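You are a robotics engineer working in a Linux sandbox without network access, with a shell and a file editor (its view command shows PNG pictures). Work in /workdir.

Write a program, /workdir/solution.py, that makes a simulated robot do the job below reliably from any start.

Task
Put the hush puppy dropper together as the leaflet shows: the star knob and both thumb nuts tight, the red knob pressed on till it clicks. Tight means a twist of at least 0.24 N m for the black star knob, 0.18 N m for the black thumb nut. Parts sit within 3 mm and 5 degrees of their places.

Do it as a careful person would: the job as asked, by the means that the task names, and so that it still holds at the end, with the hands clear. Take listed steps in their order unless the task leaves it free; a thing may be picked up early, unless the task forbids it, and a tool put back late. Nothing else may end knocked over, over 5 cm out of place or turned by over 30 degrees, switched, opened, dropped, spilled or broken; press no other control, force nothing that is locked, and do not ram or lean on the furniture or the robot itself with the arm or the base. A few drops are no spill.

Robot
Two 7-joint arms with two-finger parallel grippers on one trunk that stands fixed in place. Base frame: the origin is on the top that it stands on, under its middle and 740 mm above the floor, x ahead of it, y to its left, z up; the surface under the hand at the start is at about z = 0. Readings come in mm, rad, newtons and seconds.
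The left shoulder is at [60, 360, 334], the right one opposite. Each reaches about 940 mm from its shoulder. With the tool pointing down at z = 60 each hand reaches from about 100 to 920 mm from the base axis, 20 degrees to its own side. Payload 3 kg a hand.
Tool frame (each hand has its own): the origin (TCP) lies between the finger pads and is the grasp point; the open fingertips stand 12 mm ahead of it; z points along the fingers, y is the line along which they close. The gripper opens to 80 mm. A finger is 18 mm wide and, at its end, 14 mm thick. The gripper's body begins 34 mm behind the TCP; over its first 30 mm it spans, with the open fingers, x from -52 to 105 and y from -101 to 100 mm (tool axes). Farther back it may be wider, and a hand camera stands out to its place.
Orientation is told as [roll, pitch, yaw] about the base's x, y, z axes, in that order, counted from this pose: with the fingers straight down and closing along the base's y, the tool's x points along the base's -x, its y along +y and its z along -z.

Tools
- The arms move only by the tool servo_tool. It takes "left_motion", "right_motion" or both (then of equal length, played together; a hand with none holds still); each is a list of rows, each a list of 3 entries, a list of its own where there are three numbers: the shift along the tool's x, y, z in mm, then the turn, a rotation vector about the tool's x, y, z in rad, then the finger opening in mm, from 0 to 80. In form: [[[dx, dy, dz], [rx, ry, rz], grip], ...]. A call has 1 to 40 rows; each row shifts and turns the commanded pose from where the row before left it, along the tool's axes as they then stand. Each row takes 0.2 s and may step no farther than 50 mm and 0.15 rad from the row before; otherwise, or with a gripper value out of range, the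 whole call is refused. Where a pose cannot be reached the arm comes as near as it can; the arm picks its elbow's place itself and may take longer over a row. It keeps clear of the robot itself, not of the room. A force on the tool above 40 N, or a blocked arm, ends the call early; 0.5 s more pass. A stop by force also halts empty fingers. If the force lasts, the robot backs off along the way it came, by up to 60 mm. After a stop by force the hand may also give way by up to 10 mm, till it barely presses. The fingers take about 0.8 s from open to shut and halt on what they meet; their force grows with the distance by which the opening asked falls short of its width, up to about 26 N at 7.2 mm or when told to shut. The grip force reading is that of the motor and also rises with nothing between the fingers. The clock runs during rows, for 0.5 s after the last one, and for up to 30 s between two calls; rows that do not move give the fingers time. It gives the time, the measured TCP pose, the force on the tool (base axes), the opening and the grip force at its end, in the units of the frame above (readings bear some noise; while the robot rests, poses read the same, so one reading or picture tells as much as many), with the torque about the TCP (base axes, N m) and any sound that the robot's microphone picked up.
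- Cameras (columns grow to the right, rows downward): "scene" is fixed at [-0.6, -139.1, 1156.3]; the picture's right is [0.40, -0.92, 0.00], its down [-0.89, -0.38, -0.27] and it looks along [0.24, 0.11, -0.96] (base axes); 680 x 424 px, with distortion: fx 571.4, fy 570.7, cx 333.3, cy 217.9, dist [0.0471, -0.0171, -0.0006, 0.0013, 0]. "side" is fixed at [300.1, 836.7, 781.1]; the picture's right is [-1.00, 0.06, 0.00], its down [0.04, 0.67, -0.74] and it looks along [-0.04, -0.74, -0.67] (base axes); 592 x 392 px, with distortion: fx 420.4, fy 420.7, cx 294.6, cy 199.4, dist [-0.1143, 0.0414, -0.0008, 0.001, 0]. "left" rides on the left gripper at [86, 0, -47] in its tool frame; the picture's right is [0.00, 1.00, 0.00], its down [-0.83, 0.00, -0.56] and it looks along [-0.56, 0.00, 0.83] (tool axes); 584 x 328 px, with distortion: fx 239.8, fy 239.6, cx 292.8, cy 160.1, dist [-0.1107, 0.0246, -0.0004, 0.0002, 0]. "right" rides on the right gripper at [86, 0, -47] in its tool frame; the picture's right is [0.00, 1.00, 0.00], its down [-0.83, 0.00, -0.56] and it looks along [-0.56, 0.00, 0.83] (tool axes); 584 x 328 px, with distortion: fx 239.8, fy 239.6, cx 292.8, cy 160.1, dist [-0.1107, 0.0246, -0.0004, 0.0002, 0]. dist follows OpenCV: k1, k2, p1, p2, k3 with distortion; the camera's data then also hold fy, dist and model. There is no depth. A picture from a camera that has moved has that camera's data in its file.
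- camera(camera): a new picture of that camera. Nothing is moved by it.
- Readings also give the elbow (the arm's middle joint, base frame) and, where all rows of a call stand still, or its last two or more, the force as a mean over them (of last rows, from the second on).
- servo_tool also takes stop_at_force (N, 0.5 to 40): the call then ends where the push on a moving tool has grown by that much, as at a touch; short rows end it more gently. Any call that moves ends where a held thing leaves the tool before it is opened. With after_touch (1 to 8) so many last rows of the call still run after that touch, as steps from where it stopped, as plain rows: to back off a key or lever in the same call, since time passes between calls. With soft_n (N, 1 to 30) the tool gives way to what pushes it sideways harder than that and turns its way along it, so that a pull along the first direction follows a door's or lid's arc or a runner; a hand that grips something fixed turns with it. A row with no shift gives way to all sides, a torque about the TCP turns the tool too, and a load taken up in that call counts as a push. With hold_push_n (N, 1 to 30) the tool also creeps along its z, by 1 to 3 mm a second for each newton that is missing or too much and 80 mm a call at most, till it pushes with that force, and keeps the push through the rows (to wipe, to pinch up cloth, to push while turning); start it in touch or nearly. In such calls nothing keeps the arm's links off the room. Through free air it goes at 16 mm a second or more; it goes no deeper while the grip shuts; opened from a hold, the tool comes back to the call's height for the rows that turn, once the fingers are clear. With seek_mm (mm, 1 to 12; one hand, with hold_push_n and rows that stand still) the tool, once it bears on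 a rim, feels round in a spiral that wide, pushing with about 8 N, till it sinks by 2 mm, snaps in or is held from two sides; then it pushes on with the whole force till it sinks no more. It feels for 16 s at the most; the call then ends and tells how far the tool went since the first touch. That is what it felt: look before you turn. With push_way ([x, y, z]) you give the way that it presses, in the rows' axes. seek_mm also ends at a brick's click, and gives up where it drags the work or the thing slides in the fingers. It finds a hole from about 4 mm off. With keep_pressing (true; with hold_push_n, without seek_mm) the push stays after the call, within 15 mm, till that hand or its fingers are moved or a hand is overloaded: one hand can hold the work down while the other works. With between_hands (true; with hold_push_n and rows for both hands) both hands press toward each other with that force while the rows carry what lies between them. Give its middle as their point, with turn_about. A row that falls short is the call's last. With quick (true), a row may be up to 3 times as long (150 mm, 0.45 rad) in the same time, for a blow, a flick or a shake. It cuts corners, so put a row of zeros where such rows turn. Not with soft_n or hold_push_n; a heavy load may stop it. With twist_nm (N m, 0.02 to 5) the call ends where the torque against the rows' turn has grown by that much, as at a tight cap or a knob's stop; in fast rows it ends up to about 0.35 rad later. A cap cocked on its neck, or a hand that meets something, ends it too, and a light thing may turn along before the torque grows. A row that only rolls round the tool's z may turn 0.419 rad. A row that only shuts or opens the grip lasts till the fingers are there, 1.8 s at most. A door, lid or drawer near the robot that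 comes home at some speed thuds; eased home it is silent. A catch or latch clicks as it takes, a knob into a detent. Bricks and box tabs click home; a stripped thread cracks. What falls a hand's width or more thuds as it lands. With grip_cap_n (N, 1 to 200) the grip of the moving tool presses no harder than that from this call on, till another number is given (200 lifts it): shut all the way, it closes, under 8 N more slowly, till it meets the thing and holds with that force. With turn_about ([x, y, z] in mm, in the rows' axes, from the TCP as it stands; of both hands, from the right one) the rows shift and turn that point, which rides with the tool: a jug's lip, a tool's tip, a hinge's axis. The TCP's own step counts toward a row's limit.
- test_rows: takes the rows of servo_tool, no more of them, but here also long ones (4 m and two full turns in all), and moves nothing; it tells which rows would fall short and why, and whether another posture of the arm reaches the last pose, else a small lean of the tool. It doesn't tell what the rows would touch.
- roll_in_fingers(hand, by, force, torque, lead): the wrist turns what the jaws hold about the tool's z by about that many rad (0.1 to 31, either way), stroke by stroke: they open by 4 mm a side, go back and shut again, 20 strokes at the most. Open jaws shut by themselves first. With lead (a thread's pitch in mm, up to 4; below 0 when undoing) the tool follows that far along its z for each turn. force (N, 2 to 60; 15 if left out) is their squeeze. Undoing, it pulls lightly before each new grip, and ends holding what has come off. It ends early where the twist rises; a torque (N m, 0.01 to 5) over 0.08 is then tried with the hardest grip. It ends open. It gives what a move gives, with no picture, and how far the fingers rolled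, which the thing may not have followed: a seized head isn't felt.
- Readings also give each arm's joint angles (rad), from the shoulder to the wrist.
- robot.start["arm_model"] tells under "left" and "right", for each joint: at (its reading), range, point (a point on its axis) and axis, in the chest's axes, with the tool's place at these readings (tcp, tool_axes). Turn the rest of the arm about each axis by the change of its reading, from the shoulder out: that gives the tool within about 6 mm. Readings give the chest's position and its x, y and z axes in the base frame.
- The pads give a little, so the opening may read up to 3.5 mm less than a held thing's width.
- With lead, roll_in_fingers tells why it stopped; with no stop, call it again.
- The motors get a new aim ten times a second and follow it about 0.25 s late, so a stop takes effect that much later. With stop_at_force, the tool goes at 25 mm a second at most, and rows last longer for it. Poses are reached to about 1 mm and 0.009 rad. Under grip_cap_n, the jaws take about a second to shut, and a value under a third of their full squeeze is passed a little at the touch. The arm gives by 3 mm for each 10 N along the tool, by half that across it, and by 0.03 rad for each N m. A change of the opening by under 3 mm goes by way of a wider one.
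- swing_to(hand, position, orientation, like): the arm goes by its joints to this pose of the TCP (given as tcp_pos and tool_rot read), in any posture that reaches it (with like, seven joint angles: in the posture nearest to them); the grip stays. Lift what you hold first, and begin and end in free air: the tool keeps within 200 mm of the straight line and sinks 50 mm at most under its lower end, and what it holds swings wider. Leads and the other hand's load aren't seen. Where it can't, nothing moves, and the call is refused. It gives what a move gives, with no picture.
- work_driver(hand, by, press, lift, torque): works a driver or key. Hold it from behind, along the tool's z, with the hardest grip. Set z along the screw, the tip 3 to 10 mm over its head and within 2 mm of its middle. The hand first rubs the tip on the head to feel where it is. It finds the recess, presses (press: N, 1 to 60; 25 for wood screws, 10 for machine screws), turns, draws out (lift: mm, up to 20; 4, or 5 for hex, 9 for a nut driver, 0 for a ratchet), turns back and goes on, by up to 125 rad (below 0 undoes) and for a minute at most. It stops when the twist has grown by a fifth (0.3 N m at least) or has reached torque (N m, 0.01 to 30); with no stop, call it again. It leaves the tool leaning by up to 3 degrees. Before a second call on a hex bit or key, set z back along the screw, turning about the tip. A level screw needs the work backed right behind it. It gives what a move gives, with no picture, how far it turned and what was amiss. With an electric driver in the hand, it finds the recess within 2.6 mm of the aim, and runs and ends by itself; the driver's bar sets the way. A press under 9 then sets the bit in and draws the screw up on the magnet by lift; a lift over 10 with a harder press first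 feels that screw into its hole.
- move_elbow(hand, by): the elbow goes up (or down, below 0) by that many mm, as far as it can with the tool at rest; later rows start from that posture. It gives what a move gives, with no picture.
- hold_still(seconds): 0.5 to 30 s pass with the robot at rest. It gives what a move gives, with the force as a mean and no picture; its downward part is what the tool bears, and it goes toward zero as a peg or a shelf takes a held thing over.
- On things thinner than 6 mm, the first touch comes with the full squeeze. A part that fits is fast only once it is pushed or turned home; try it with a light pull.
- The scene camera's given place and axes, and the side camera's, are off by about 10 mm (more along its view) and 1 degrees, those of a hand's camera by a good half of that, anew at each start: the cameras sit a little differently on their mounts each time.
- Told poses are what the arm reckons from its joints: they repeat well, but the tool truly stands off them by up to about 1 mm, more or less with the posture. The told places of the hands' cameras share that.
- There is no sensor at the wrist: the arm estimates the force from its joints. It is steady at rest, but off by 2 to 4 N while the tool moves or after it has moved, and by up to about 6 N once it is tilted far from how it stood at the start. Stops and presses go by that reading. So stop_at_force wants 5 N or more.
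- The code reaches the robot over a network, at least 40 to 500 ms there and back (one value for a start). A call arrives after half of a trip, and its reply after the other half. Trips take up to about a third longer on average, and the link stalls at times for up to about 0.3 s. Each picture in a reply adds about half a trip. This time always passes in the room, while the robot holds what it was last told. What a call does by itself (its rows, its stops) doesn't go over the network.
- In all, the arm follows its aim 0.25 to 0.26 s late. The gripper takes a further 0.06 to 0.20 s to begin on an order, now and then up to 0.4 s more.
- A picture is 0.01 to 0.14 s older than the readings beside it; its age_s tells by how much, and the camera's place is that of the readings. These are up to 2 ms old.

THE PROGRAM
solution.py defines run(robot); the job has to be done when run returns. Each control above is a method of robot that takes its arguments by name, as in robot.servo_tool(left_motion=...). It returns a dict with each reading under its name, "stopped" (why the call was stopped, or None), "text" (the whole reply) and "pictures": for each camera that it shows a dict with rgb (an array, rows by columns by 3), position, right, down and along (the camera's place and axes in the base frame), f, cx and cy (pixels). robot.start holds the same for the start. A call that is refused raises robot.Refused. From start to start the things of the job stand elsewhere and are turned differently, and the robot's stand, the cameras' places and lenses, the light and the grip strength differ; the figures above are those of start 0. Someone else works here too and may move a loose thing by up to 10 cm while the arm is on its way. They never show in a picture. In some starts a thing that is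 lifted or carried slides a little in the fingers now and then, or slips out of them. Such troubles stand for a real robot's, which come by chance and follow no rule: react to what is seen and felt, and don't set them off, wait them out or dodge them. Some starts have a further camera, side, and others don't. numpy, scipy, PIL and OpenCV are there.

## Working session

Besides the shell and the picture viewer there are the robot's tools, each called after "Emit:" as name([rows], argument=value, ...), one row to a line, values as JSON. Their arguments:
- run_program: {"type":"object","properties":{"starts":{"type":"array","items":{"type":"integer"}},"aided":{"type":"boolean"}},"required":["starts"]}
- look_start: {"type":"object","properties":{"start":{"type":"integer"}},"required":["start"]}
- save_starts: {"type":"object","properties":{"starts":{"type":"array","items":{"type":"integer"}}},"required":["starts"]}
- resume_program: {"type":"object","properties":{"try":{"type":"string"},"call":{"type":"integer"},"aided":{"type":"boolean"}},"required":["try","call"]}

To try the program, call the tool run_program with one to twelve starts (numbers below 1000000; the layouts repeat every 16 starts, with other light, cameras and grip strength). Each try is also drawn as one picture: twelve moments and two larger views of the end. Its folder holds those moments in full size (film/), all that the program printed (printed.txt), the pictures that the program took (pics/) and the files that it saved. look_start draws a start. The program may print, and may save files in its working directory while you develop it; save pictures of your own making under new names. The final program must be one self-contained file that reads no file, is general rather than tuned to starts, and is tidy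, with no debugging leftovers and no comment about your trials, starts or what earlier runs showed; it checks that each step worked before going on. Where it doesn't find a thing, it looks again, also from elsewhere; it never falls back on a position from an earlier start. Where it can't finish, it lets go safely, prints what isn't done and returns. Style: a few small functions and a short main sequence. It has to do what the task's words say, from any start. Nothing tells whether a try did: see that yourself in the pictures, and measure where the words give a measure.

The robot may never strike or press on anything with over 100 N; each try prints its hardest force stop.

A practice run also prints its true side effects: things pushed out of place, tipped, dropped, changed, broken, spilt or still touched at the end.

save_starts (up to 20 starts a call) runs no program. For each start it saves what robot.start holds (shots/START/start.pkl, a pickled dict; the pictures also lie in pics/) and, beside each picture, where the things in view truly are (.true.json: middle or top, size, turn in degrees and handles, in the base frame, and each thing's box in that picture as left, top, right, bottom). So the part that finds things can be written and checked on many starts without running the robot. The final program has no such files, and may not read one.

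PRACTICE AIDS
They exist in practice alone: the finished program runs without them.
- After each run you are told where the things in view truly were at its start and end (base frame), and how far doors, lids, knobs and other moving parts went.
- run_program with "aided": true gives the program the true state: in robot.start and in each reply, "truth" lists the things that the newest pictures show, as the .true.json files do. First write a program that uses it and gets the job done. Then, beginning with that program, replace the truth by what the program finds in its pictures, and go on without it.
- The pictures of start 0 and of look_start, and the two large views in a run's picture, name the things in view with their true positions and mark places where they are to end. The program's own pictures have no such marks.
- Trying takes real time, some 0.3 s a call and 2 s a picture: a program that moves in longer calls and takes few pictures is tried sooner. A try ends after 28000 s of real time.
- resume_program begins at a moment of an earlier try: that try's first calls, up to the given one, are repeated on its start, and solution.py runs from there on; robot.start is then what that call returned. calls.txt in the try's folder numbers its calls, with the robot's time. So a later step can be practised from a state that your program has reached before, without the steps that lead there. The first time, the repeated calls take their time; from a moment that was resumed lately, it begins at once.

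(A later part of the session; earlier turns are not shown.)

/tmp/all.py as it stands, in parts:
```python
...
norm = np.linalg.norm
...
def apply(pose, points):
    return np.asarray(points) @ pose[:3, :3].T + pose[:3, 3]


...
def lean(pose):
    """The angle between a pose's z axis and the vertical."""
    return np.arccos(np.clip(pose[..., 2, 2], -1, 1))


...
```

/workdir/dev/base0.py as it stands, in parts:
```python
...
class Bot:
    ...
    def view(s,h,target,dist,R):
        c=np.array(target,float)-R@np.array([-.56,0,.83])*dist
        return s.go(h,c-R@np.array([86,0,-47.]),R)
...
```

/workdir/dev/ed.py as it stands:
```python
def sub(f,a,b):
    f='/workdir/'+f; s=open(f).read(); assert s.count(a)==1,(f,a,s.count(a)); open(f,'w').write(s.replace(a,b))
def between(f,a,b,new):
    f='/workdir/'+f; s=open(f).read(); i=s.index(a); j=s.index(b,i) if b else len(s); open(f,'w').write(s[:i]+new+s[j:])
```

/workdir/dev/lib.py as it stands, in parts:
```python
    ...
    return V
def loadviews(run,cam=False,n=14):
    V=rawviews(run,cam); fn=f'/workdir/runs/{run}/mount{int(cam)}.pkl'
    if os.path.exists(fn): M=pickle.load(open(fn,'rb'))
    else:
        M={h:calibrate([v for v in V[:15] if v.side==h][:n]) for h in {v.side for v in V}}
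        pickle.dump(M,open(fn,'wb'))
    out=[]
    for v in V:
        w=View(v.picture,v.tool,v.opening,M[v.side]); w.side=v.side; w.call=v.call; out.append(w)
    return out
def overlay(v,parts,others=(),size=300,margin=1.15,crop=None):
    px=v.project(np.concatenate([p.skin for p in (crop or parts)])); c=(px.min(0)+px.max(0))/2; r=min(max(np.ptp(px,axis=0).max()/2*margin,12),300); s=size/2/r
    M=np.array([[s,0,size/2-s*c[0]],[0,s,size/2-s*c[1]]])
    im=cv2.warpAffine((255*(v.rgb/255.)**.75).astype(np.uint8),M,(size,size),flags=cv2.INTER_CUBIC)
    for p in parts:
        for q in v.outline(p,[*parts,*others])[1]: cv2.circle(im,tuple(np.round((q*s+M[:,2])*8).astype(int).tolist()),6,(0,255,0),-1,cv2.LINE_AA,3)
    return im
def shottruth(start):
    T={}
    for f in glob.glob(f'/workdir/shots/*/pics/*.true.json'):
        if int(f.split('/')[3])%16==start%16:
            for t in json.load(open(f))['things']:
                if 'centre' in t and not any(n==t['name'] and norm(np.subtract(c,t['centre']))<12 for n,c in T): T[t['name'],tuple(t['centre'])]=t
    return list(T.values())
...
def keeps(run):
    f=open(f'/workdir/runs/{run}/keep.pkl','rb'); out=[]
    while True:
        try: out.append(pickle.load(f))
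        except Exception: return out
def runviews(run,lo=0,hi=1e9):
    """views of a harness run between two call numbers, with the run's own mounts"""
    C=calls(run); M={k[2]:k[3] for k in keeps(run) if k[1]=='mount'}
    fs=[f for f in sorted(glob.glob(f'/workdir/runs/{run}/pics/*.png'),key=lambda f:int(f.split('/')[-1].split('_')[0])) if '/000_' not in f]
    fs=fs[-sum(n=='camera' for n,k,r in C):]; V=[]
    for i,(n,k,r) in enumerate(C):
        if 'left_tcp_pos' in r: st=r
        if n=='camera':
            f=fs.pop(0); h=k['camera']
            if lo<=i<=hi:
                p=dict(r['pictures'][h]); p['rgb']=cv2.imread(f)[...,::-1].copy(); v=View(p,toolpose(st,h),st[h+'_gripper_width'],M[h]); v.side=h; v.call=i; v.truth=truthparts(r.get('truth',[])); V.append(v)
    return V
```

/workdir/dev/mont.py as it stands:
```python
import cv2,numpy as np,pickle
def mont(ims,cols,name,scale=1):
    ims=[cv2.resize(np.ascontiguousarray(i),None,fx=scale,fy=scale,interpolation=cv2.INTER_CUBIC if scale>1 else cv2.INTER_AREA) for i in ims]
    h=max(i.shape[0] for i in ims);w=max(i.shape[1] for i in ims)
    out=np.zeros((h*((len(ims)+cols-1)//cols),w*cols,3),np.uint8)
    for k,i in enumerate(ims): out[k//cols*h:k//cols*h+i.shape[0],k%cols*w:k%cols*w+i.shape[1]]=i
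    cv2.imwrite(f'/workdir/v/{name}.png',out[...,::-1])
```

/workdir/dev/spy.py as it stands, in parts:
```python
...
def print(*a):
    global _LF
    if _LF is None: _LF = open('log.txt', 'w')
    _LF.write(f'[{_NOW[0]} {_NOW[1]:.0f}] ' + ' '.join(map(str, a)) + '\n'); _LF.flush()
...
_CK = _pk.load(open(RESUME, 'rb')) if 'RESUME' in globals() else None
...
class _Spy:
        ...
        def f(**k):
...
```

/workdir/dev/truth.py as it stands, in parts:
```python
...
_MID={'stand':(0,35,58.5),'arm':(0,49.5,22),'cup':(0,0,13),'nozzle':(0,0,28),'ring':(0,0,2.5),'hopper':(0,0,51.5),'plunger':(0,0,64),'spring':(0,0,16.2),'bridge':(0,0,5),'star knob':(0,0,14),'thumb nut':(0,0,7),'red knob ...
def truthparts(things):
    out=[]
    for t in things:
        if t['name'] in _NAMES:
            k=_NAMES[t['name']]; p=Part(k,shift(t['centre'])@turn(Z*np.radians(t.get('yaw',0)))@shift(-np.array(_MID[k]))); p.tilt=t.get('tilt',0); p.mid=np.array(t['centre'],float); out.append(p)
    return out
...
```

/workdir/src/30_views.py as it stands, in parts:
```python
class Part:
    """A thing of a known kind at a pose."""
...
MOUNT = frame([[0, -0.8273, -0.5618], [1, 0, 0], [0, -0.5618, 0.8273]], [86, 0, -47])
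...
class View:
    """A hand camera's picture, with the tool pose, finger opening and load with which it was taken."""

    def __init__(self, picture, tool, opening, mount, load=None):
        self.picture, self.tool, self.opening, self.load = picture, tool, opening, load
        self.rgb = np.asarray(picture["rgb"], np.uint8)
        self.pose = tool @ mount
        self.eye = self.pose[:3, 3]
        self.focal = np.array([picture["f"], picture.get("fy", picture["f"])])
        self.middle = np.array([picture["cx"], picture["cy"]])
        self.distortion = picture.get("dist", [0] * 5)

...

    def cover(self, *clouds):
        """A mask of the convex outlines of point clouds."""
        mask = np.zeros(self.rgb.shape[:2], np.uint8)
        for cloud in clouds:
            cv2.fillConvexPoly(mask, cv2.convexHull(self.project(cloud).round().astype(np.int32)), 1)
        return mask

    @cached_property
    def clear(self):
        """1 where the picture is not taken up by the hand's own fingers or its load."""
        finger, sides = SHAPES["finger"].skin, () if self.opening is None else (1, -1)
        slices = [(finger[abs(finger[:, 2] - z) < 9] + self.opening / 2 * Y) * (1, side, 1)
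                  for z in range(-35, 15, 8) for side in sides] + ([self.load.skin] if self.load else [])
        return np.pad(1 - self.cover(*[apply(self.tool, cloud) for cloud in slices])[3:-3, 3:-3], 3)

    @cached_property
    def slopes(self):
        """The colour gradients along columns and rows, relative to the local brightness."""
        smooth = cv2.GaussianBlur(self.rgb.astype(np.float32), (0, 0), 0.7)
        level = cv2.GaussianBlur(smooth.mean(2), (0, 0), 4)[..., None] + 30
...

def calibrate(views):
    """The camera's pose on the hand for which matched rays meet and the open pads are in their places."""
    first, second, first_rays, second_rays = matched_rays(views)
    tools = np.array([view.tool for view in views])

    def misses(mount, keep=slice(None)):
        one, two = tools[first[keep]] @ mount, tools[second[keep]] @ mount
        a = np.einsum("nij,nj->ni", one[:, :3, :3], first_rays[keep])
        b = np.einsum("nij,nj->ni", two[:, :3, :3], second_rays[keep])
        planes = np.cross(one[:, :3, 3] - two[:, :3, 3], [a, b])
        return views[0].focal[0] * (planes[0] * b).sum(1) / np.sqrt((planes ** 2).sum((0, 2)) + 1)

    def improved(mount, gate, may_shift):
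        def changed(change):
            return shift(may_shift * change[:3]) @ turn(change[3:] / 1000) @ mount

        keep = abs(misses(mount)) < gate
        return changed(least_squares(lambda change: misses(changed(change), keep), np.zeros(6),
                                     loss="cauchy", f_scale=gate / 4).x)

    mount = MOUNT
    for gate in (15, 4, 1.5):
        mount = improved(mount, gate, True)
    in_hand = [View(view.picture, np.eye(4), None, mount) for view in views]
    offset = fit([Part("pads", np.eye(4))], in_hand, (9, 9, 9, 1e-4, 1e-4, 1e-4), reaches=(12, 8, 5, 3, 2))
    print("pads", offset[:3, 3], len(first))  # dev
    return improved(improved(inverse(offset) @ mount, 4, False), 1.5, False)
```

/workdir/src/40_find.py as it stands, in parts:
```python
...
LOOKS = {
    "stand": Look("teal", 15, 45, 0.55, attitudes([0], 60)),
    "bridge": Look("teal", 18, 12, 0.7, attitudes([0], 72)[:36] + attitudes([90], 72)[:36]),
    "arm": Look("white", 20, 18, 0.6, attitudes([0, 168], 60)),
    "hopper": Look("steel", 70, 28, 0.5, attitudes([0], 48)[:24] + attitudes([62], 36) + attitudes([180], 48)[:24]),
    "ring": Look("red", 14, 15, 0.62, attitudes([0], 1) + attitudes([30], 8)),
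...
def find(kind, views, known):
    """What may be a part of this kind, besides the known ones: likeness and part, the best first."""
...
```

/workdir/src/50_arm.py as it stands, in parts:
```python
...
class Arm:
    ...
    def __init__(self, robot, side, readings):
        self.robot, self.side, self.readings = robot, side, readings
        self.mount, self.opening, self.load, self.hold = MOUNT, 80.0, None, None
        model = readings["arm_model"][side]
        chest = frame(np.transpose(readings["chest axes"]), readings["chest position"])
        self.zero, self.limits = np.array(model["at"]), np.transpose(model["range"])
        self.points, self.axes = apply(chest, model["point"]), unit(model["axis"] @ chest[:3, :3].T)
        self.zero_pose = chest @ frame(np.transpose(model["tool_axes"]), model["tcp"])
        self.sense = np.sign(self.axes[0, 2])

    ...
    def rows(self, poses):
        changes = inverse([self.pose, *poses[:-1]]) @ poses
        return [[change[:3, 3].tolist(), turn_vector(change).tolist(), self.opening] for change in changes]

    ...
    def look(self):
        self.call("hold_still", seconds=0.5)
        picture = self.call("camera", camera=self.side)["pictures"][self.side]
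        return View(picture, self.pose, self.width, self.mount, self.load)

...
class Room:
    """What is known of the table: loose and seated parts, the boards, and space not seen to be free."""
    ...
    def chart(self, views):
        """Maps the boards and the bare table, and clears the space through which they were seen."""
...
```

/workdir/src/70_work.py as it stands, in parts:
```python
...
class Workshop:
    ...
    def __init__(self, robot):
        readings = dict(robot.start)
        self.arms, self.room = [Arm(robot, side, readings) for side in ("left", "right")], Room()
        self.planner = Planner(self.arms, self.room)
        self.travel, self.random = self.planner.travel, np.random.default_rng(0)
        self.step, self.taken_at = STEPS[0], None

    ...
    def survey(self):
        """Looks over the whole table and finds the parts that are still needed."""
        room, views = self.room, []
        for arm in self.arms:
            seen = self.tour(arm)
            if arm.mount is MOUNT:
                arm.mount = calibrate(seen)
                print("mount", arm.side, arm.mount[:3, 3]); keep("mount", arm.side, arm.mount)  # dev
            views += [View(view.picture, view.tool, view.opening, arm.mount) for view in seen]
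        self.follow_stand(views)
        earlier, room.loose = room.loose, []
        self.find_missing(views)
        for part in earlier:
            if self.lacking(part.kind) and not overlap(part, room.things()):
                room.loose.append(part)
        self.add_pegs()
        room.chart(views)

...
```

View /workdir/v/a.png

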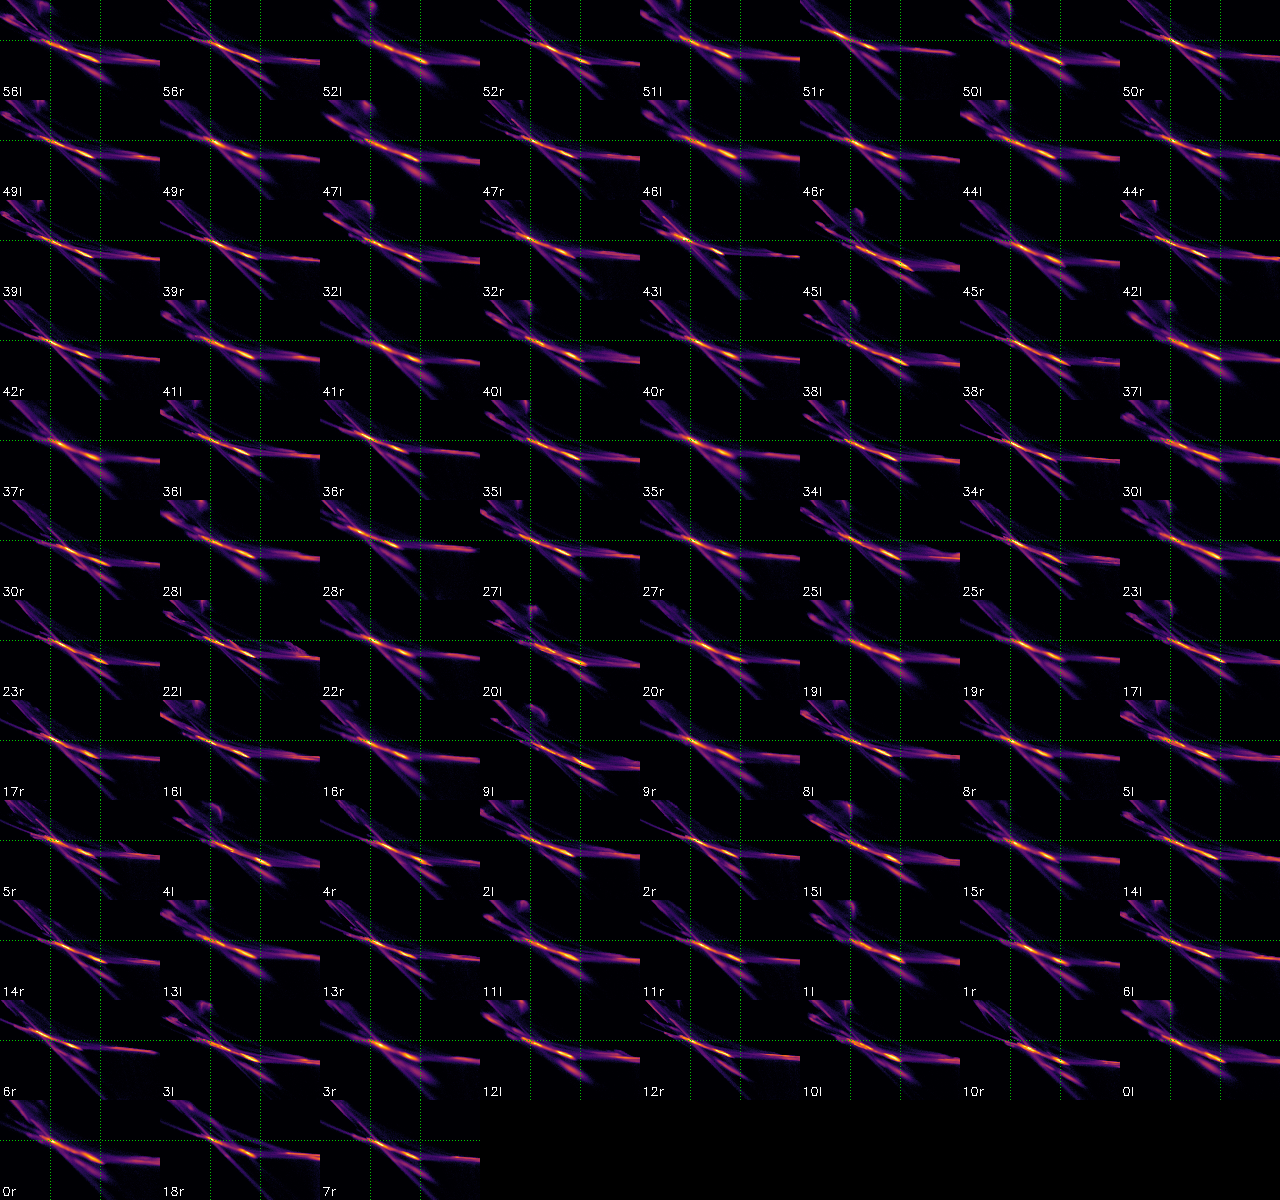

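```bash
cd /workdir && export OMP_NUM_THREADS=1 OPENBLAS_NUM_THREADS=1 && cat > /tmp/a.py <<'E'
exec(open('/workdir/dev/lib.py').read())
seen=set();rows=[]
for run in sorted(os.listdir('/workdir/runs'))[::-1]:
    s=run.split('start')[-1]
    if s in seen or 'start' not in run or run[:3] in ('024','022'): continue
    for h,n in (('left',8),('right',7)):
        fs=[f for f in sorted(glob.glob(f'/workdir/runs/{run}/pics/*_{h}.png'),key=lambda f:int(f.split('/')[-1].split('_')[0])) if '/000_' not in f][:n]
        if len(fs)<n: continue
        seen.add(s)
        L=np.array([np.log(cv2.GaussianBlur(cv2.imread(f)[...,::-1].astype(np.float32),(0,0),0.8)+12) for f in fs])
        r,g,b=L[:,::3,::3].transpose(3,0,1,2)
        w=r-b; ok=(abs(r-g-0.38*w)<0.07)&(w>-0.3)&(w<0.8)&(g>np.percentile(g,30))
        t=0.22
        for _ in range(10):
            lo,hi=np.median(w[ok&(w<t)]),np.median(w[ok&(w>=t)]); t=(lo+hi)/2
        per=[np.median(w[i][ok[i]&(w[i]>=t)]) for i in range(n)]
        red=(r-g)[(r-g>0.45)]; teal=(g-r)[g-r>0.17]; yel=(g-b)[g-b>0.5]
        rows.append((lo,s+h[0],'neutral %.2f/%.2f wood %.2f/%.2f diff %.2f  sd %.3f  red %.2f teal %.2f yel %.2f'%(lo,np.median((r-g)[ok&(w<t)]),hi,np.median((r-g)[ok&(w>=t)]),hi-lo,np.std(per),np.percentile(red,90),np.median(teal),np.median(yel))))
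rows.sort()
for r in rows[:12]+rows[12:-12:6]+rows[-12:]: print(*r[1:])
E
python3 /tmp/a.py
```

```text
51r neutral -0.11/-0.05 wood 0.18/0.06 diff 0.29  sd 0.008  red 0.95 teal 0.42 yel 0.70
28r neutral -0.10/-0.08 wood 0.21/0.04 diff 0.31  sd 0.010  red 0.89 teal 0.37 yel 0.75
6r neutral -0.09/-0.06 wood 0.21/0.06 diff 0.29  sd 0.006  red 0.96 teal 0.42 yel 0.71
43l neutral -0.05/-0.01 wood 0.26/0.11 diff 0.31  sd 0.011  red 0.98 teal 0.40 yel 0.75
36r neutral -0.03/-0.03 wood 0.26/0.08 diff 0.29  sd 0.007  red 0.96 teal 0.40 yel 0.73
43r neutral -0.03/-0.01 wood 0.28/0.11 diff 0.30  sd 0.007  red 1.00 teal 0.39 yel 0.71
32r neutral -0.01/-0.02 wood 0.32/0.12 diff 0.33  sd 0.018  red 0.92 teal 0.38 yel 0.75
16r neutral -0.01/0.03 wood 0.30/0.15 diff 0.31  sd 0.012  red 0.98 teal 0.35 yel 0.70
42l neutral -0.01/0.02 wood 0.29/0.14 diff 0.29  sd 0.016  red 0.95 teal 0.38 yel 0.76
16l neutral 0.01/0.02 wood 0.31/0.13 diff 0.30  sd 0.017  red 1.00 teal 0.33 yel 0.74
42r neutral 0.02/0.02 wood 0.31/0.14 diff 0.30  sd 0.009  red 1.03 teal 0.38 yel 0.74
12r neutral 0.02/0.01 wood 0.32/0.12 diff 0.30  sd 0.008  red 0.97 teal 0.34 yel 0.79
18r neutral 0.02/-0.00 wood 0.37/0.12 diff 0.35  sd 0.010  red 1.03 teal 0.48 yel 0.88
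25l neutral 0.03/-0.00 wood 0.40/0.14 diff 0.37  sd 0.015  red 0.95 teal 0.42 yel 0.87
22r neutral 0.04/0.01 wood 0.33/0.12 diff 0.29  sd 0.007  red 1.00 teal 0.36 yel 0.74
6l neutral 0.05/0.03 wood 0.33/0.14 diff 0.29  sd 0.015  red 1.01 teal 0.39 yel 0.79
23l neutral 0.06/-0.00 wood 0.44/0.15 diff 0.38  sd 0.018  red 0.89 teal 0.43 yel 0.92
25r neutral 0.07/0.03 wood 0.41/0.17 diff 0.34  sd 0.034  red 1.02 teal 0.33 yel 0.78
40r neutral 0.08/0.02 wood 0.39/0.15 diff 0.31  sd 0.014  red 0.99 teal 0.32 yel 0.81
46l neutral 0.08/0.03 wood 0.37/0.14 diff 0.29  sd 0.014  red 0.98 teal 0.39 yel 0.81
38l neutral 0.10/0.05 wood 0.46/0.20 diff 0.37  sd 0.022  red 1.03 teal 0.36 yel 0.85
30l neutral 0.10/0.05 wood 0.38/0.16 diff 0.27  sd 0.022  red 1.02 teal 0.37 yel 0.86
45r neutral 0.12/0.07 wood 0.42/0.19 diff 0.30  sd 0.013  red 1.01 teal 0.38 yel 0.80
41r neutral 0.13/0.07 wood 0.42/0.19 diff 0.29  sd 0.009  red 1.05 teal 0.34 yel 0.77
14r neutral 0.15/0.07 wood 0.46/0.19 diff 0.31  sd 0.014  red 1.06 teal 0.35 yel 0.85
20r neutral 0.15/0.06 wood 0.44/0.18 diff 0.28  sd 0.013  red 1.00 teal 0.37 yel 0.85
4l neutral 0.17/0.07 wood 0.51/0.21 diff 0.34  sd 0.013  red 1.07 teal 0.36 yel 0.94
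9l neutral 0.17/0.10 wood 0.52/0.23 diff 0.35  sd 0.021  red 0.94 teal 0.34 yel 0.91
4r neutral 0.17/0.07 wood 0.49/0.20 diff 0.32  sd 0.025  red 1.02 teal 0.37 yel 0.89
52l neutral 0.17/0.07 wood 0.48/0.19 diff 0.31  sd 0.020  red 1.05 teal 0.36 yel 0.94
20l neutral 0.18/0.10 wood 0.46/0.21 diff 0.28  sd 0.015  red 1.00 teal 0.33 yel 0.89
1r neutral 0.18/0.08 wood 0.48/0.21 diff 0.30  sd 0.008  red 1.03 teal 0.34 yel 0.84
45l neutral 0.18/0.11 wood 0.51/0.24 diff 0.32  sd 0.014  red 0.93 teal 0.33 yel 0.87
30r neutral 0.19/0.10 wood 0.47/0.21 diff 0.28  sd 0.016  red 1.04 teal 0.35 yel 0.86
10r neutral 0.19/0.08 wood 0.49/0.21 diff 0.30  sd 0.011  red 1.05 teal 0.31 yel 0.82
52r neutral 0.20/0.08 wood 0.50/0.20 diff 0.30  sd 0.009  red 1.00 teal 0.36 yel 0.86
```

```bash
cd /workdir && export OMP_NUM_THREADS=1 OPENBLAS_NUM_THREADS=1 && mkdir -p dev/old/src_025 && cp src/* dev/old/src_025/ && cat > /tmp/e.py <<'E'
exec(open('/workdir/dev/ed.py').read())
f='src/30_views.py'
sub(f,'''    def __init__(self, picture, tool, opening, mount, load=None):
        self.picture, self.tool, self.opening, self.load = picture, tool, opening, load
''','''    def __init__(self, picture, tool, opening, mount, cast=0, load=None):
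        self.picture, self.tool, self.opening, self.cast, self.load = picture, tool, opening, cast, load
''')
sub(f,'''    @cached_property
    def colours(self):
        """How far each pixel (0 to 255) has each colour, judged against the wood of the table."""
        r, g, b = np.log(cv2.GaussianBlur(self.rgb.astype(np.float32), (0, 0), 0.8) + 12).transpose(2, 0, 1)
''','''    def shades(self):
        """The logarithms of red, green and blue, less the camera's cast."""
        return (np.log(cv2.GaussianBlur(self.rgb.astype(np.float32), (0, 0), 0.8) + 12) - self.cast).transpose(2, 0, 1)

    @cached_property
    def colours(self):
        """How far each pixel (0 to 255) has each colour, judged against the wood of the table."""
        r, g, b = self.shades()
''')
sub(f,'''def calibrate(views):''','''def colour_cast(views):
    """How far a camera's shades are off, judged by the wood: the warmer of the two common plain colours."""
    shades = r, g, b = np.hstack([view.shades()[:, ::3, ::3] for view in views])
    plain = (abs(r - g - 0.38 * (r - b)) < 0.11) & (abs(r - b - 0.2) < 0.55) & (g > np.percentile(g, 30))
    wood = plain & (r - b > (r - b)[plain].mean())
    for _ in range(5):
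        wood = plain & (r - b > (np.median((r - b)[wood]) + np.median((r - b)[plain & ~wood])) / 2)
    return np.median((shades - g)[:, wood], 1) - np.float32((0.15, 0, -0.24))


def calibrate(views):''')
f='src/50_arm.py'
sub(f,"self.mount, self.opening, self.load, self.hold = MOUNT, 80.0, None, None","self.mount, self.cast, self.opening, self.load, self.hold = MOUNT, 0, 80.0, None, None")
sub(f,"self.width, self.mount, self.load)","self.width, self.mount, self.cast, self.load)")
f='src/70_work.py'
sub(f,"                arm.mount = calibrate(seen)\n","                arm.mount, arm.cast = calibrate(seen), colour_cast(seen)\n")
sub(f,'print("mount", arm.side, arm.mount[:3, 3]);','print("mount", arm.side, arm.mount[:3, 3], arm.cast.round(2).tolist());')
sub(f,"view.opening, arm.mount) for view in seen]","view.opening, arm.mount, arm.cast) for view in seen]")
f='dev/lib.py'
sub(f,"w=View(v.picture,v.tool,v.opening,M[v.side]);","w=View(v.picture,v.tool,v.opening,M[v.side],casts(run)[v.side]);")
sub(f,"st[h+'_gripper_width'],M[h]);","st[h+'_gripper_width'],M[h],casts(run)[h]);")
sub(f,"def loadviews(","""@cache
def casts(run):
    if os.environ.get('NOCAST'): return dict(left=0,right=0)
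    out={}
    for h in ('left','right'):
        fs=[f for f in sorted(glob.glob(f'/workdir/runs/{run}/pics/*_{h}.png'),key=lambda f:int(f.split('/')[-1].split('_')[0])) if '/000_' not in f][:7]
        out[h]=colour_cast([View(dict(rgb=cv2.imread(f)[...,::-1],f=1,cx=0,cy=0),np.eye(4),None,MOUNT) for f in fs]) if fs else 0
    return out
def loadviews(""")
E
python3 /tmp/e.py; cat dev/spy.py; grep -n "View(" dev/fake.py dev/plan.py
```

```text
# ---- dev harness
import pickle as _pk, time as _tm, traceback as _tb, builtins as _bi
np.set_printoptions(precision=2, suppress=True, linewidth=220)
_LF = None
_NOW = [0, 0.0]
def print(*a):
    global _LF
    if _LF is None: _LF = open('log.txt', 'w')
    _LF.write(f'[{_NOW[0]} {_NOW[1]:.0f}] ' + ' '.join(map(str, a)) + '\n'); _LF.flush()
import os as _os
_START = int(_os.getcwd().split('start')[-1].split('_')[0]) if 'start' in _os.getcwd() else 0
FACTOR = (1.6, 2.2)[_START % 2]
_CK = _pk.load(open(RESUME, 'rb')) if 'RESUME' in globals() else None
_LAST = {}
def _watch(r):
    for t in r['truth']:
        if 'centre' not in t or 'left_tcp_pos' not in r: continue
        c = np.array(t['centre'], float); n = t['name']; near = min(norm(c - r[h + '_tcp_pos']) for h in ('left', 'right'))
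        old = _LAST.setdefault(n, [])
        if 'nut' in n: continue
        if not old: old.append(c)
        i = int(np.argmin([norm(c - o) for o in old]))
        if norm(c - old[i]) > 5 and near > 75: print('MOVED', n, old[i], '->', c, 'tilt', t.get('tilt'), 'hand', round(near))
        if norm(c - old[i]) > 5: old[i] = c
_STEP = [0]
def _assemble(self, step, _f=Workshop.assemble):
    i = _STEP[0]; _STEP[0] += 1
    if _CK and i == 0:
        for arm, m in zip(self.arms, _CK['mounts']): arm.mount = m
        for k, v in _CK['room'].items(): setattr(self.room, k, [Part(*p) for p in v] if isinstance(v, list) else v)
    elif i == 0: self.survey()
    if _CK and i < _CK['step'] or i in globals().get('SKIP', ()): return
    _pk.dump(dict(step=i, call=_NOW[0], mounts=[a.mount for a in self.arms], readings={k: v for k, v in self.arms[0].readings.items() if k != 'pictures'},
                  room={k: [(p.kind, p.pose) for p in v] if isinstance(v, list) else v for k, v in vars(self.room).items()}), open(f'ck{i}.pkl', 'wb'))
    print('=====', i, step.kind); _f(self, step)
Workshop.assemble = _assemble
class _Spy:
    def __init__(s, robot):
        s._r = robot; s.start = {**(_CK['readings'] if _CK else {}), **robot.start}; s.Refused = robot.Refused; s._f = open('calls.pkl', 'wb'); s.truth = robot.start.get('truth')
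        s._put('start', {}, robot.start)
    def _put(s, name, k, r):
        if isinstance(r, dict):
            if r.get('truth'):
                _watch(r); s.truth = r['truth']; names = {t['name'] for t in s.truth}; _TRUTH[0] = [t for t in (_TRUTH[0] or []) if t['name'] not in names] + s.truth
            r = dict(r); r['pictures'] = {c: {a: b for a, b in p.items() if a != 'rgb'} for c, p in r.get('pictures', {}).items()}
        _pk.dump((name, k, r), s._f); s._f.flush()
    def __getattr__(s, name):
        def f(**k):
            _NOW[0] += 1
            if _NOW[1] > globals().get('LIMIT', 2600): raise RuntimeError('dev time limit')
            try: r = getattr(s._r, name)(**k)
            except s.Refused as e:
                _NOW[0] -= 1; print('REFUSED', name, str(e)[:90], np.round(k.get('position', 0))); raise
            _NOW[1] = r.get('time_s', _NOW[1])
            if r.get('stopped'): print('STOP', name, r['stopped'][:150])
            for key in r:
                if key == 'heard' or 'leant' in key: print('NOTE', key, r[key])
            s._put(name, k, r); return r
        return f
def run(robot, _run=run):
    t, c = _tm.time(), _tm.process_time()
    try: _run(_Spy(robot))
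    except Exception: print(_tb.format_exc()); _bi.print(_tb.format_exc()[-100:])
    import resource
    print('END wall', round(_tm.time() - t), 'cpu', round(_tm.process_time() - c), 'MB', resource.getrusage(0).ru_maxrss // 1024)
```

```bash
cd /workdir && export OMP_NUM_THREADS=1 OPENBLAS_NUM_THREADS=1 && cat > /tmp/e.py <<'E'
exec(open('/workdir/dev/ed.py').read())
sub('dev/spy.py',"for arm, m in zip(self.arms, _CK['mounts']): arm.mount = m","for arm, m, c in zip(self.arms, _CK['mounts'], _CK.get('casts', (0, 0))): arm.mount, arm.cast = m, c")
sub('dev/spy.py',"mounts=[a.mount for a in self.arms],","mounts=[a.mount for a in self.arms], casts=[a.cast for a in self.arms],")
E
python3 /tmp/e.py
cat > dev/t70.py <<'E'
exec(open('/workdir/dev/lib.py').read())
for run in sys.argv[1:]:
    s=int(run.split('start')[1]); V=runviews(run,0,135)[:15]; P=truthparts(shottruth(s)); known=[]; t=time.time(); out=[]
    for kind in [*list(LOOKS)[:-2],'thumb nut','star knob','spring']:
        F=find(kind,V,known)
        err=lambda q:min(norm(apply(q.pose,_MID[kind])-p.mid) for p in P if p.kind==kind)
        if not F: out.append(kind+' NONE'); continue
        sc,q=F[0]; known.append(q); p=min([p for p in P if p.kind==kind],key=lambda p:norm(p.mid-q.centre))
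        bad=err(q)>4 or abs(np.degrees(lean(q.pose))-p.tilt)>5
        out.append(f"{sc/LOOKS[kind].sure*100:.0f}"+(f" {kind} BAD {err(q):.0f}mm {np.degrees(lean(q.pose)):.0f}v{p.tilt}" if bad else ''))
    room=Room(); room.loose=known; room.chart(V)
    print(s,'%.0fs'%(time.time()-t),' '.join(out),'bare',room.bare.sum(),'floor',(room.floor>0).sum(),[c.round(2).tolist() for c in map(np.float64,casts(run).values())] if not os.environ.get('NOCAST') else '',flush=True)
E
R="025_start51 021_start28 017_start6 025_start52 021_start30 023_start45 023_start43 023_start36 020_start9"
(python3 dev/t70.py $R > /tmp/o1 &  NOCAST=1 python3 dev/t70.py $R > /tmp/o2; wait); cat /tmp/o1 /tmp/o2
```

```text
51 9s 113 117 120 132 123 133 120 121 114 113 111 125 136 bare 23775 floor 5166 [[-0.01, 0.0, 0.05], [-0.09, 0.0, 0.13]]
28 12s 121 116 112 122 114 122 113 118 112 112 109 118 132 bare 23808 floor 5110 [[-0.01, 0.0, 0.03], [-0.11, 0.0, 0.07]]
6 13s 118 116 107 110 115 128 124 113 119 110 120 116 140 bare 24141 floor 4750 [[-0.01, 0.0, 0.04], [-0.09, 0.0, 0.09]]
52 14s 116 116 120 117 114 116 115 103 114 118 103 114 91 bare 23251 floor 5338 [[0.04, 0.0, -0.05], [0.05, 0.0, -0.06]]
30 14s 116 116 123 109 116 119 110 106 117 118 93 126 131 bare 23260 floor 5242 [[0.01, 0.0, 0.02], [0.06, 0.0, -0.02]]
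45 19s 116 115 108 126 118 120 103 117 120 113 110 100 129 bare 24803 floor 5310 [[0.09, 0.0, -0.03], [0.04, 0.0, 0.01]]
43 13s 116 113 119 114 125 122 121 117 121 118 116 120 137 bare 24589 floor 5238 [[-0.04, 0.0, 0.09], [-0.04, 0.0, 0.08]]
36 16s 108 113 119 116 115 123 119 116 114 113 98 thumb nut BAD 2mm 27v33 125 110 bare 23325 floor 5294 [[-0.04, 0.0, 0.04], [-0.07, 0.0, 0.06]]
9 20s 114 113 110 110 111 114 108 105 110 112 117 121 108 bare 23076 floor 5268 [[0.08, 0.0, -0.05], [-0.01, 0.0, 0.02]]
51 19s 113 117 125 132 123 133 118 121 116 44 thumb nut BAD 402mm 29v0 43 thumb nut BAD 282mm 60v0 46 star knob BAD 938mm 59v0 73 spring BAD 662mm 0v0 bare 10730 floor 2501 
28 14s 121 116 112 122 114 108 113 118 113 112 109 118 132 bare 22703 floor 5007 
6 11s 118 116 107 110 115 128 124 113 120 110 120 116 126 bare 19572 floor 4675 
52 14s 116 116 120 117 114 116 115 103 114 118 103 114 91 bare 23432 floor 5370 
30 15s 116 116 123 109 116 119 110 106 117 118 93 126 131 bare 23513 floor 5243 
45 21s 116 115 108 126 118 120 103 117 120 113 110 100 129 bare 25130 floor 5323 
43 13s 116 113 119 111 125 122 121 117 121 116 118 120 137 bare 24396 floor 5079 
36 16s 108 113 119 116 115 123 119 116 114 113 99 thumb nut BAD 2mm 27v33 125 110 bare 23165 floor 5185 
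9 22s 114 113 110 109 111 114 108 105 110 112 117 121 108 bare 23088 floor 5288 
```

```bash
cd /workdir && dev/L 025_start52 7 99 170 | grep -v -e adjust -e cruise | head -90
```

```text
[702 1027] ===== 7 spring
[702 1027] choose spring left total 20.7 STAGED fitter right 1.3 tilt 90 world 1 [0. 14. 16.]
[728 1072] seen spring 0.59 [-2.82 0.98 2.54] at [458.7 -205. 9.7] lean 90.0 | err [-2.1 -0.8 0.7] tilt 90
[728 1072] choose spring left total 15.9 STAGED fitter right 1.3 tilt 90 world 17 [0. 14. 16.]
[745 1094] seen spring 0.59 [-0.46 0.26 -0.98] at [460.1 -204.7 8.8] lean 90.0 | err [-2.5 -0.5 -0.2] tilt 90
[745 1094] choose spring left total 16.5 STAGED fitter right 1.3 tilt 90 world 4 [0. 14. 16.]
[762 1115] seen spring 0.58 [0.37 -0.14 0.67] at [459.4 -204.9 9.4] lean 90.0 | err [-2.2 -0.7 0.4] tilt 90
[767 1123] gripped 32.0 44.0 [-0.6 2. 2.1]
[770 1126] load [-1.61 -0.02 0.03] [0. -9.93 0.] 0.20 -> 0.68 at [460.8 -205.3 59.4] lean 90.0 | err [-0.8 -0.1 0.4] tilt 89
[770 1126] put down 9.078051462206286 [375. -131.5 18.] 89.99999999999999
[778 1140] load [-0.01 -0.04 -0.03] [0.01 -0.02 -0.] 0.26 -> 0.29 at [374.7 -131.5 68.] lean 89.8 | err [-0.4 -0.3 0.] tilt 89
[782 1148] choose spring right total 4.1 direct fitter right 1.3 tilt 45 world 45 [0. 6. 33.]
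[808 1192] seen spring 0.50 [1.53 1.24 -5.41] at [376.3 -96.9 13.] lean 90.0 | err [2.5 -3.1 -4.] tilt 90
[812 1198] Setback with the spring: the fingers met something on their way to the spring
[814 1202] choose spring left total 15.7 STAGED fitter right 1.3 tilt 90 world 0 [0. 9. 27.]
[840 1248] seen spring 0.68 [-2.51 3.7 4.53] at [373.2 -93.2 17.5] lean 90.0 | err [-0. -0.4 0.5] tilt 90
[840 1248] choose spring left total 15.5 STAGED fitter right 1.3 tilt 90 world 4 [0. 5. 16.]
[861 1287] seen spring 0.59 [0.19 0.19 -0.16] at [373.2 -93. 17.4] lean 90.0 | err [0.1 -0.2 0.4] tilt 90
[866 1294] gripped 32.2 43.7 [-0.3 0.7 3.3]
[869 1297] load [0.01 0. 0.04] [-0. -0. 0.] 0.31 -> 0.33 at [373.4 -92.8 67.3] lean 90.0 | err [0.3 0. 0.3] tilt 90
[869 1297] put down 9.55984954298076 [406.75 -50.71 18.] 89.99999999999999
[877 1312] load [0. 0. 0.01] [-0. -0. 0.] 0.22 -> 0.22 at [406.8 -51.1 68.1] lean 90.0 | err [-0.1 -0.1 0.1] tilt 90
[881 1320] choose spring left total 14.4 STAGED fitter right 1.3 tilt 90 world 0 [0. 5. 16.]
[902 1360] seen spring 0.58 [-0.29 0.5 0.15] at [422.6 -78.5 17.7] lean 90.0 | err [-0.4 -0.4 0.7] tilt 90
[907 1368] gripped 32.2 43.9 [-0.7 1.2 1.6]
[910 1371] load [-0.01 0. -0.04] [0. -0. -0.] 0.23 -> 0.26 at [422.2 -78.3 67.] lean 90.0 | err [-0.8 -0.2 0.] tilt 90
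[910 1371] put down 8.495897396355948 [373.25 -114.29 18.] 89.99999999999999
[918 1386] load [-0.01 0. -0.03] [0. -0. -0.] 0.43 -> 0.44 at [373.6 -114.4 68.3] lean 89.9 | err [-0.5 -0.3 0.4] tilt 90
[922 1394] choose spring right total 4.4 direct fitter right 1.3 tilt 45 world 45 [0. 6. 33.]
[948 1438] seen spring 0.59 [0.26 1.49 -3.39] at [357. -84.3 14.5] lean 90.0 | err [-0.7 1.8 -2.5] tilt 90
[953 1446] gripped 17.3 43.8 [-0.8 0.6 0.9]
[956 1448] load [-0.03 0.03 -0.01] [-0.01 -0.01 0.01] 0.32 -> 0.37 at [357. -84.4 64.3] lean 90.0 | err [-0.7 0.7 -2.7] tilt 90
[972 1469] load [-0.01 0.02 0.02] [-0.01 -0.03 0.01] 0.38 -> 0.44 at [345. 202.4 274.2] lean 0.3 | err [-2.9 1.3 -0.6] tilt 1
[975 1475] felt [0.3 -0.06 53.98] [1.3 -0.2 3.5]
[976 1492] felt [2.3 0.04 53.98] [-1.8 0.8 9.4]
[988 1501] load [-0. 0.01 0.02] [-0.01 -0.02 0.01] 0.36 -> 0.44 at [347.2 202.2 269.3] lean 0.7 | err [-2.6 1.2 -1.5] tilt 1
[991 1508] felt [0.52 0.42 54.03] [-0.4 -0.5 2.]
[992 1525] felt [2.72 0.92 54.03] [-1. -0.7 10.7]
[1004 1535] load [-0.02 0.01 0.01] [-0.01 -0.03 0.01] 0.38 -> 0.41 at [347.2 203.5 269.2] lean 0.6 | err [-2.7 0.5 -0.6] tilt 1
[1007 1541] felt [0.61 0.82 54.28] [0. -0.1 2.7]
[1008 1558] felt [0.51 -1.08 54.08] [-0.2 2. 10.3]
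[1009 1561] Setback with the spring: the spring does not go in
[1009 1561] put down inf [0. 0. 0.] 0.0
[1017 1579] load [-0.02 0.01 -0.] [-0. -0.01 0.] 0.30 -> 0.38 at [356.7 -84.7 64.5] lean 90.1 | err [-1. 1.4 -2.5] tilt 90
[1020 1584] MOVED yellow peg board [350. -35. 14.] -> [353. -30. 14.] tilt 0 hand 88
[1021 1586] choose spring left total 15.8 STAGED fitter right 1.3 tilt 90 world 1 [0. 9. 16.]
[1047 1638] seen spring 0.69 [5. 2.17 3.45] at [361.9 -82.1 18.] lean 90.0 | err [0.2 -0. 1.] tilt 90
[1047 1638] choose spring right total 4.6 direct fitter right 1.3 tilt 45 world 45 [0. 6. 33.]
[1073 1692] seen spring 0.61 [-0.47 0.98 -3.28] at [361.3 -81.2 14.7] lean 90.0 | err [-0.3 1. -2.3] tilt 90
[1078 1700] gripped 17.3 43.7 [-1.1 -0.4 2.]
[1081 1703] load [0. 0.02 0.01] [-0. -0.01 0.] 0.38 -> 0.43 at [362. -81.5 64.4] lean 90.0 | err [-0.6 0.6 -2.6] tilt 90
[1097 1723] load [-0. -0.03 0.] [0.01 -0.01 -0.01] 0.33 -> 0.44 at [345.3 204.5 272.6] lean 1.0 | err [-2.5 0.6 -0.2] tilt 1
[1100 1729] felt [0.96 0.05 54.55] [-0.8 -0.7 4.7]
[1101 1746] felt [3.86 -0.05 54.85] [-2. 0. 8.9]
[1113 1756] load [0.01 -0.03 0.02] [0.01 -0.01 -0.01] 0.33 -> 0.46 at [347.9 202.5 269.3] lean 0.9 | err [-2.8 1.4 -0.5] tilt 1
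[1116 1762] felt [1.45 -0.4 54.59] [-0.2 -1.3 2.4]
[1117 1779] felt [1.75 -3.1 54.49] [0.2 1.1 9.7]
[1129 1789] load [0.01 0.02 0.01] [-0.01 -0.01 0.01] 0.33 -> 0.48 at [345.1 200.5 269.3] lean 1.3 | err [-2.6 1.4 -0.5] tilt 2
[1132 1795] felt [1.91 -0.06 54.39] [0.6 -0.1 3.1]
[1133 1812] felt [2.01 -3.06 54.69] [0.6 1.4 10.7]
[1134 1814] Setback with the spring: the spring does not go in
[1134 1814] put down inf [0. 0. 0.] 0.0
[1142 1832] load [-0. 0.02 0.] [-0. -0. 0.] 0.35 -> 0.41 at [361.1 -81.3 65.] lean 90.1 | err [-0.5 0.8 -2.1] tilt 90
[1146 1840] choose spring left total 16.0 STAGED fitter right 1.3 tilt 90 world 1 [0. 9. 27.]
[1172 1889] seen spring 0.63 [1.34 -1.29 -1.3] at [362.6 -82.6 13.8] lean 90.0 | err [1.2 -0.3 -3.2] tilt 90
[1172 1889] choose spring left total 16.2 STAGED fitter right 1.3 tilt 90 world 3 [0. 9. 20.]
[1189 1915] seen spring 0.63 [-0.51 0.3 1.49] at [361.9 -82.4 15.3] lean 90.0 | err [0.7 -0.1 -1.7] tilt 90
[1194 1922] gripped 17.3 44.1 [0.4 1.3 1.9]
[1197 1925] load [0.2 -0.04 -0.75] [0. 3.11 -0.02] 0.33 -> 0.57 at [361.6 -82. 66.7] lean 93.1 | err [0.4 -0.6 -1.2] tilt 90
[1197 1925] put down 9.516740460447734 [410.71 -61.75 18.] 89.99999999999999
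[1205 1940] load [0. -0.04 0.01] [0. 0. -0.] 0.67 -> 0.71 at [410.1 -61.8 68.9] lean 90.1 | err [0.1 -0.9 -1.1] tilt 87
[1209 1948] choose spring right total 14.7 STAGED fitter right 1.3 tilt 75 world 15 [0. 9. 29.]
[1235 1999] seen spring 0.53 [-0.83 0.46 0.96] at [438.3 -78.4 17.9] lean 90.0 | err [-0.5 0.1 0.9] tilt 90
[1235 1999] choose spring left total 14.9 STAGED fitter right 1.3 tilt 90 world 1 [0. 5. 20.]
[1261 2051] seen spring 0.68 [0.37 -0.84 -1.96] at [410.4 -62.2 15.9] lean 90.0 | err [-0.6 -0.4 -1.1] tilt 90
[1266 2058] gripped 17.3 44.3 [0.3 0.6 1.5]
[1269 2062] load [-0.06 -0.05 -0.74] [0. 0.72 -0.02] 0.59 -> 0.77 at [410.4 -61.6 66.3] lean 90.7 | err [0.3 -0.9 -0.9] tilt 90
[1269 2062] Stopped, as the spring could not be fitted. Not done: spring, bridge, thumb nut, thumb nut, red knob.
[1269 2062] put down 8.475661749108202 [355.71 -86.75 18.] 89.99999999999999
[1277 2076] load [0.01 -0.01 -0.05] [0. -0.01 -0.] 0.74 -> 0.74 at [355.9 -87.4 68.3] lean 90.1 | err [0.9 -0.4 -0.7] tilt 89
[1286 2095] END wall 3018 cpu 397 MB 311
```

```bash
cd /workdir && export OMP_NUM_THREADS=1 OPENBLAS_NUM_THREADS=1 && cat > /tmp/a.py <<'E'
exec(open('/workdir/dev/lib.py').read())
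ck=pickle.load(open('/workdir/runs/025_start52/ck7.pkl','rb'))
V=runviews('025_start52',0,135)[:15]
W=runviews('025_start52',ck['call'],ck['call']+50)
mont([V[6].rgb,V[12].rgb,W[0].rgb,W[-1].rgb],2,'a')
E
python3 /tmp/a.py
```

```text
(no output)
```

View /workdir/v/a.png

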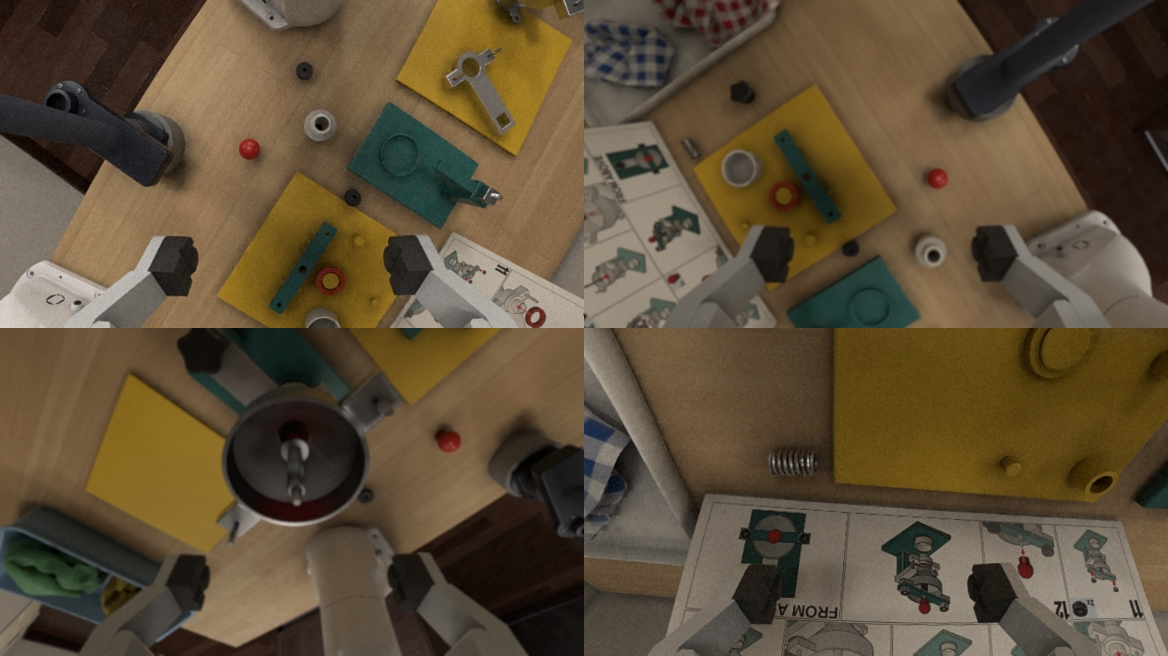

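```bash
cd /workdir && export OMP_NUM_THREADS=1 OPENBLAS_NUM_THREADS=1 && cat > /tmp/a.py <<'E'
exec(open('/workdir/dev/lib.py').read())
run='025_start52'; K=[k for k in keeps(run) if k[1]=='seen' and k[2]=='spring']; ims=[]
for k in K:
    if k[0] in (728,808,948,1172):
        V=runviews(run,k[0]-16,k[0])[-4:]
        ims+=[overlay(v,[Part('spring',k[3])],size=220,margin=1.6) for v in V]
        ims+=[np.zeros((220,220,3),np.uint8)]*(4-len(V))
L=[k for k in keeps(run) if k[1]=='load' and k[0] in (956,972,1081,1097)]
for k in L:
    v=runviews(run,k[0]-1,k[0])[-1]; ims.append(overlay(v,[Part('spring',k[3])],size=220,margin=1.6))
mont(ims,4,'a')
E
python3 /tmp/a.py
```

```text
(no output)
```

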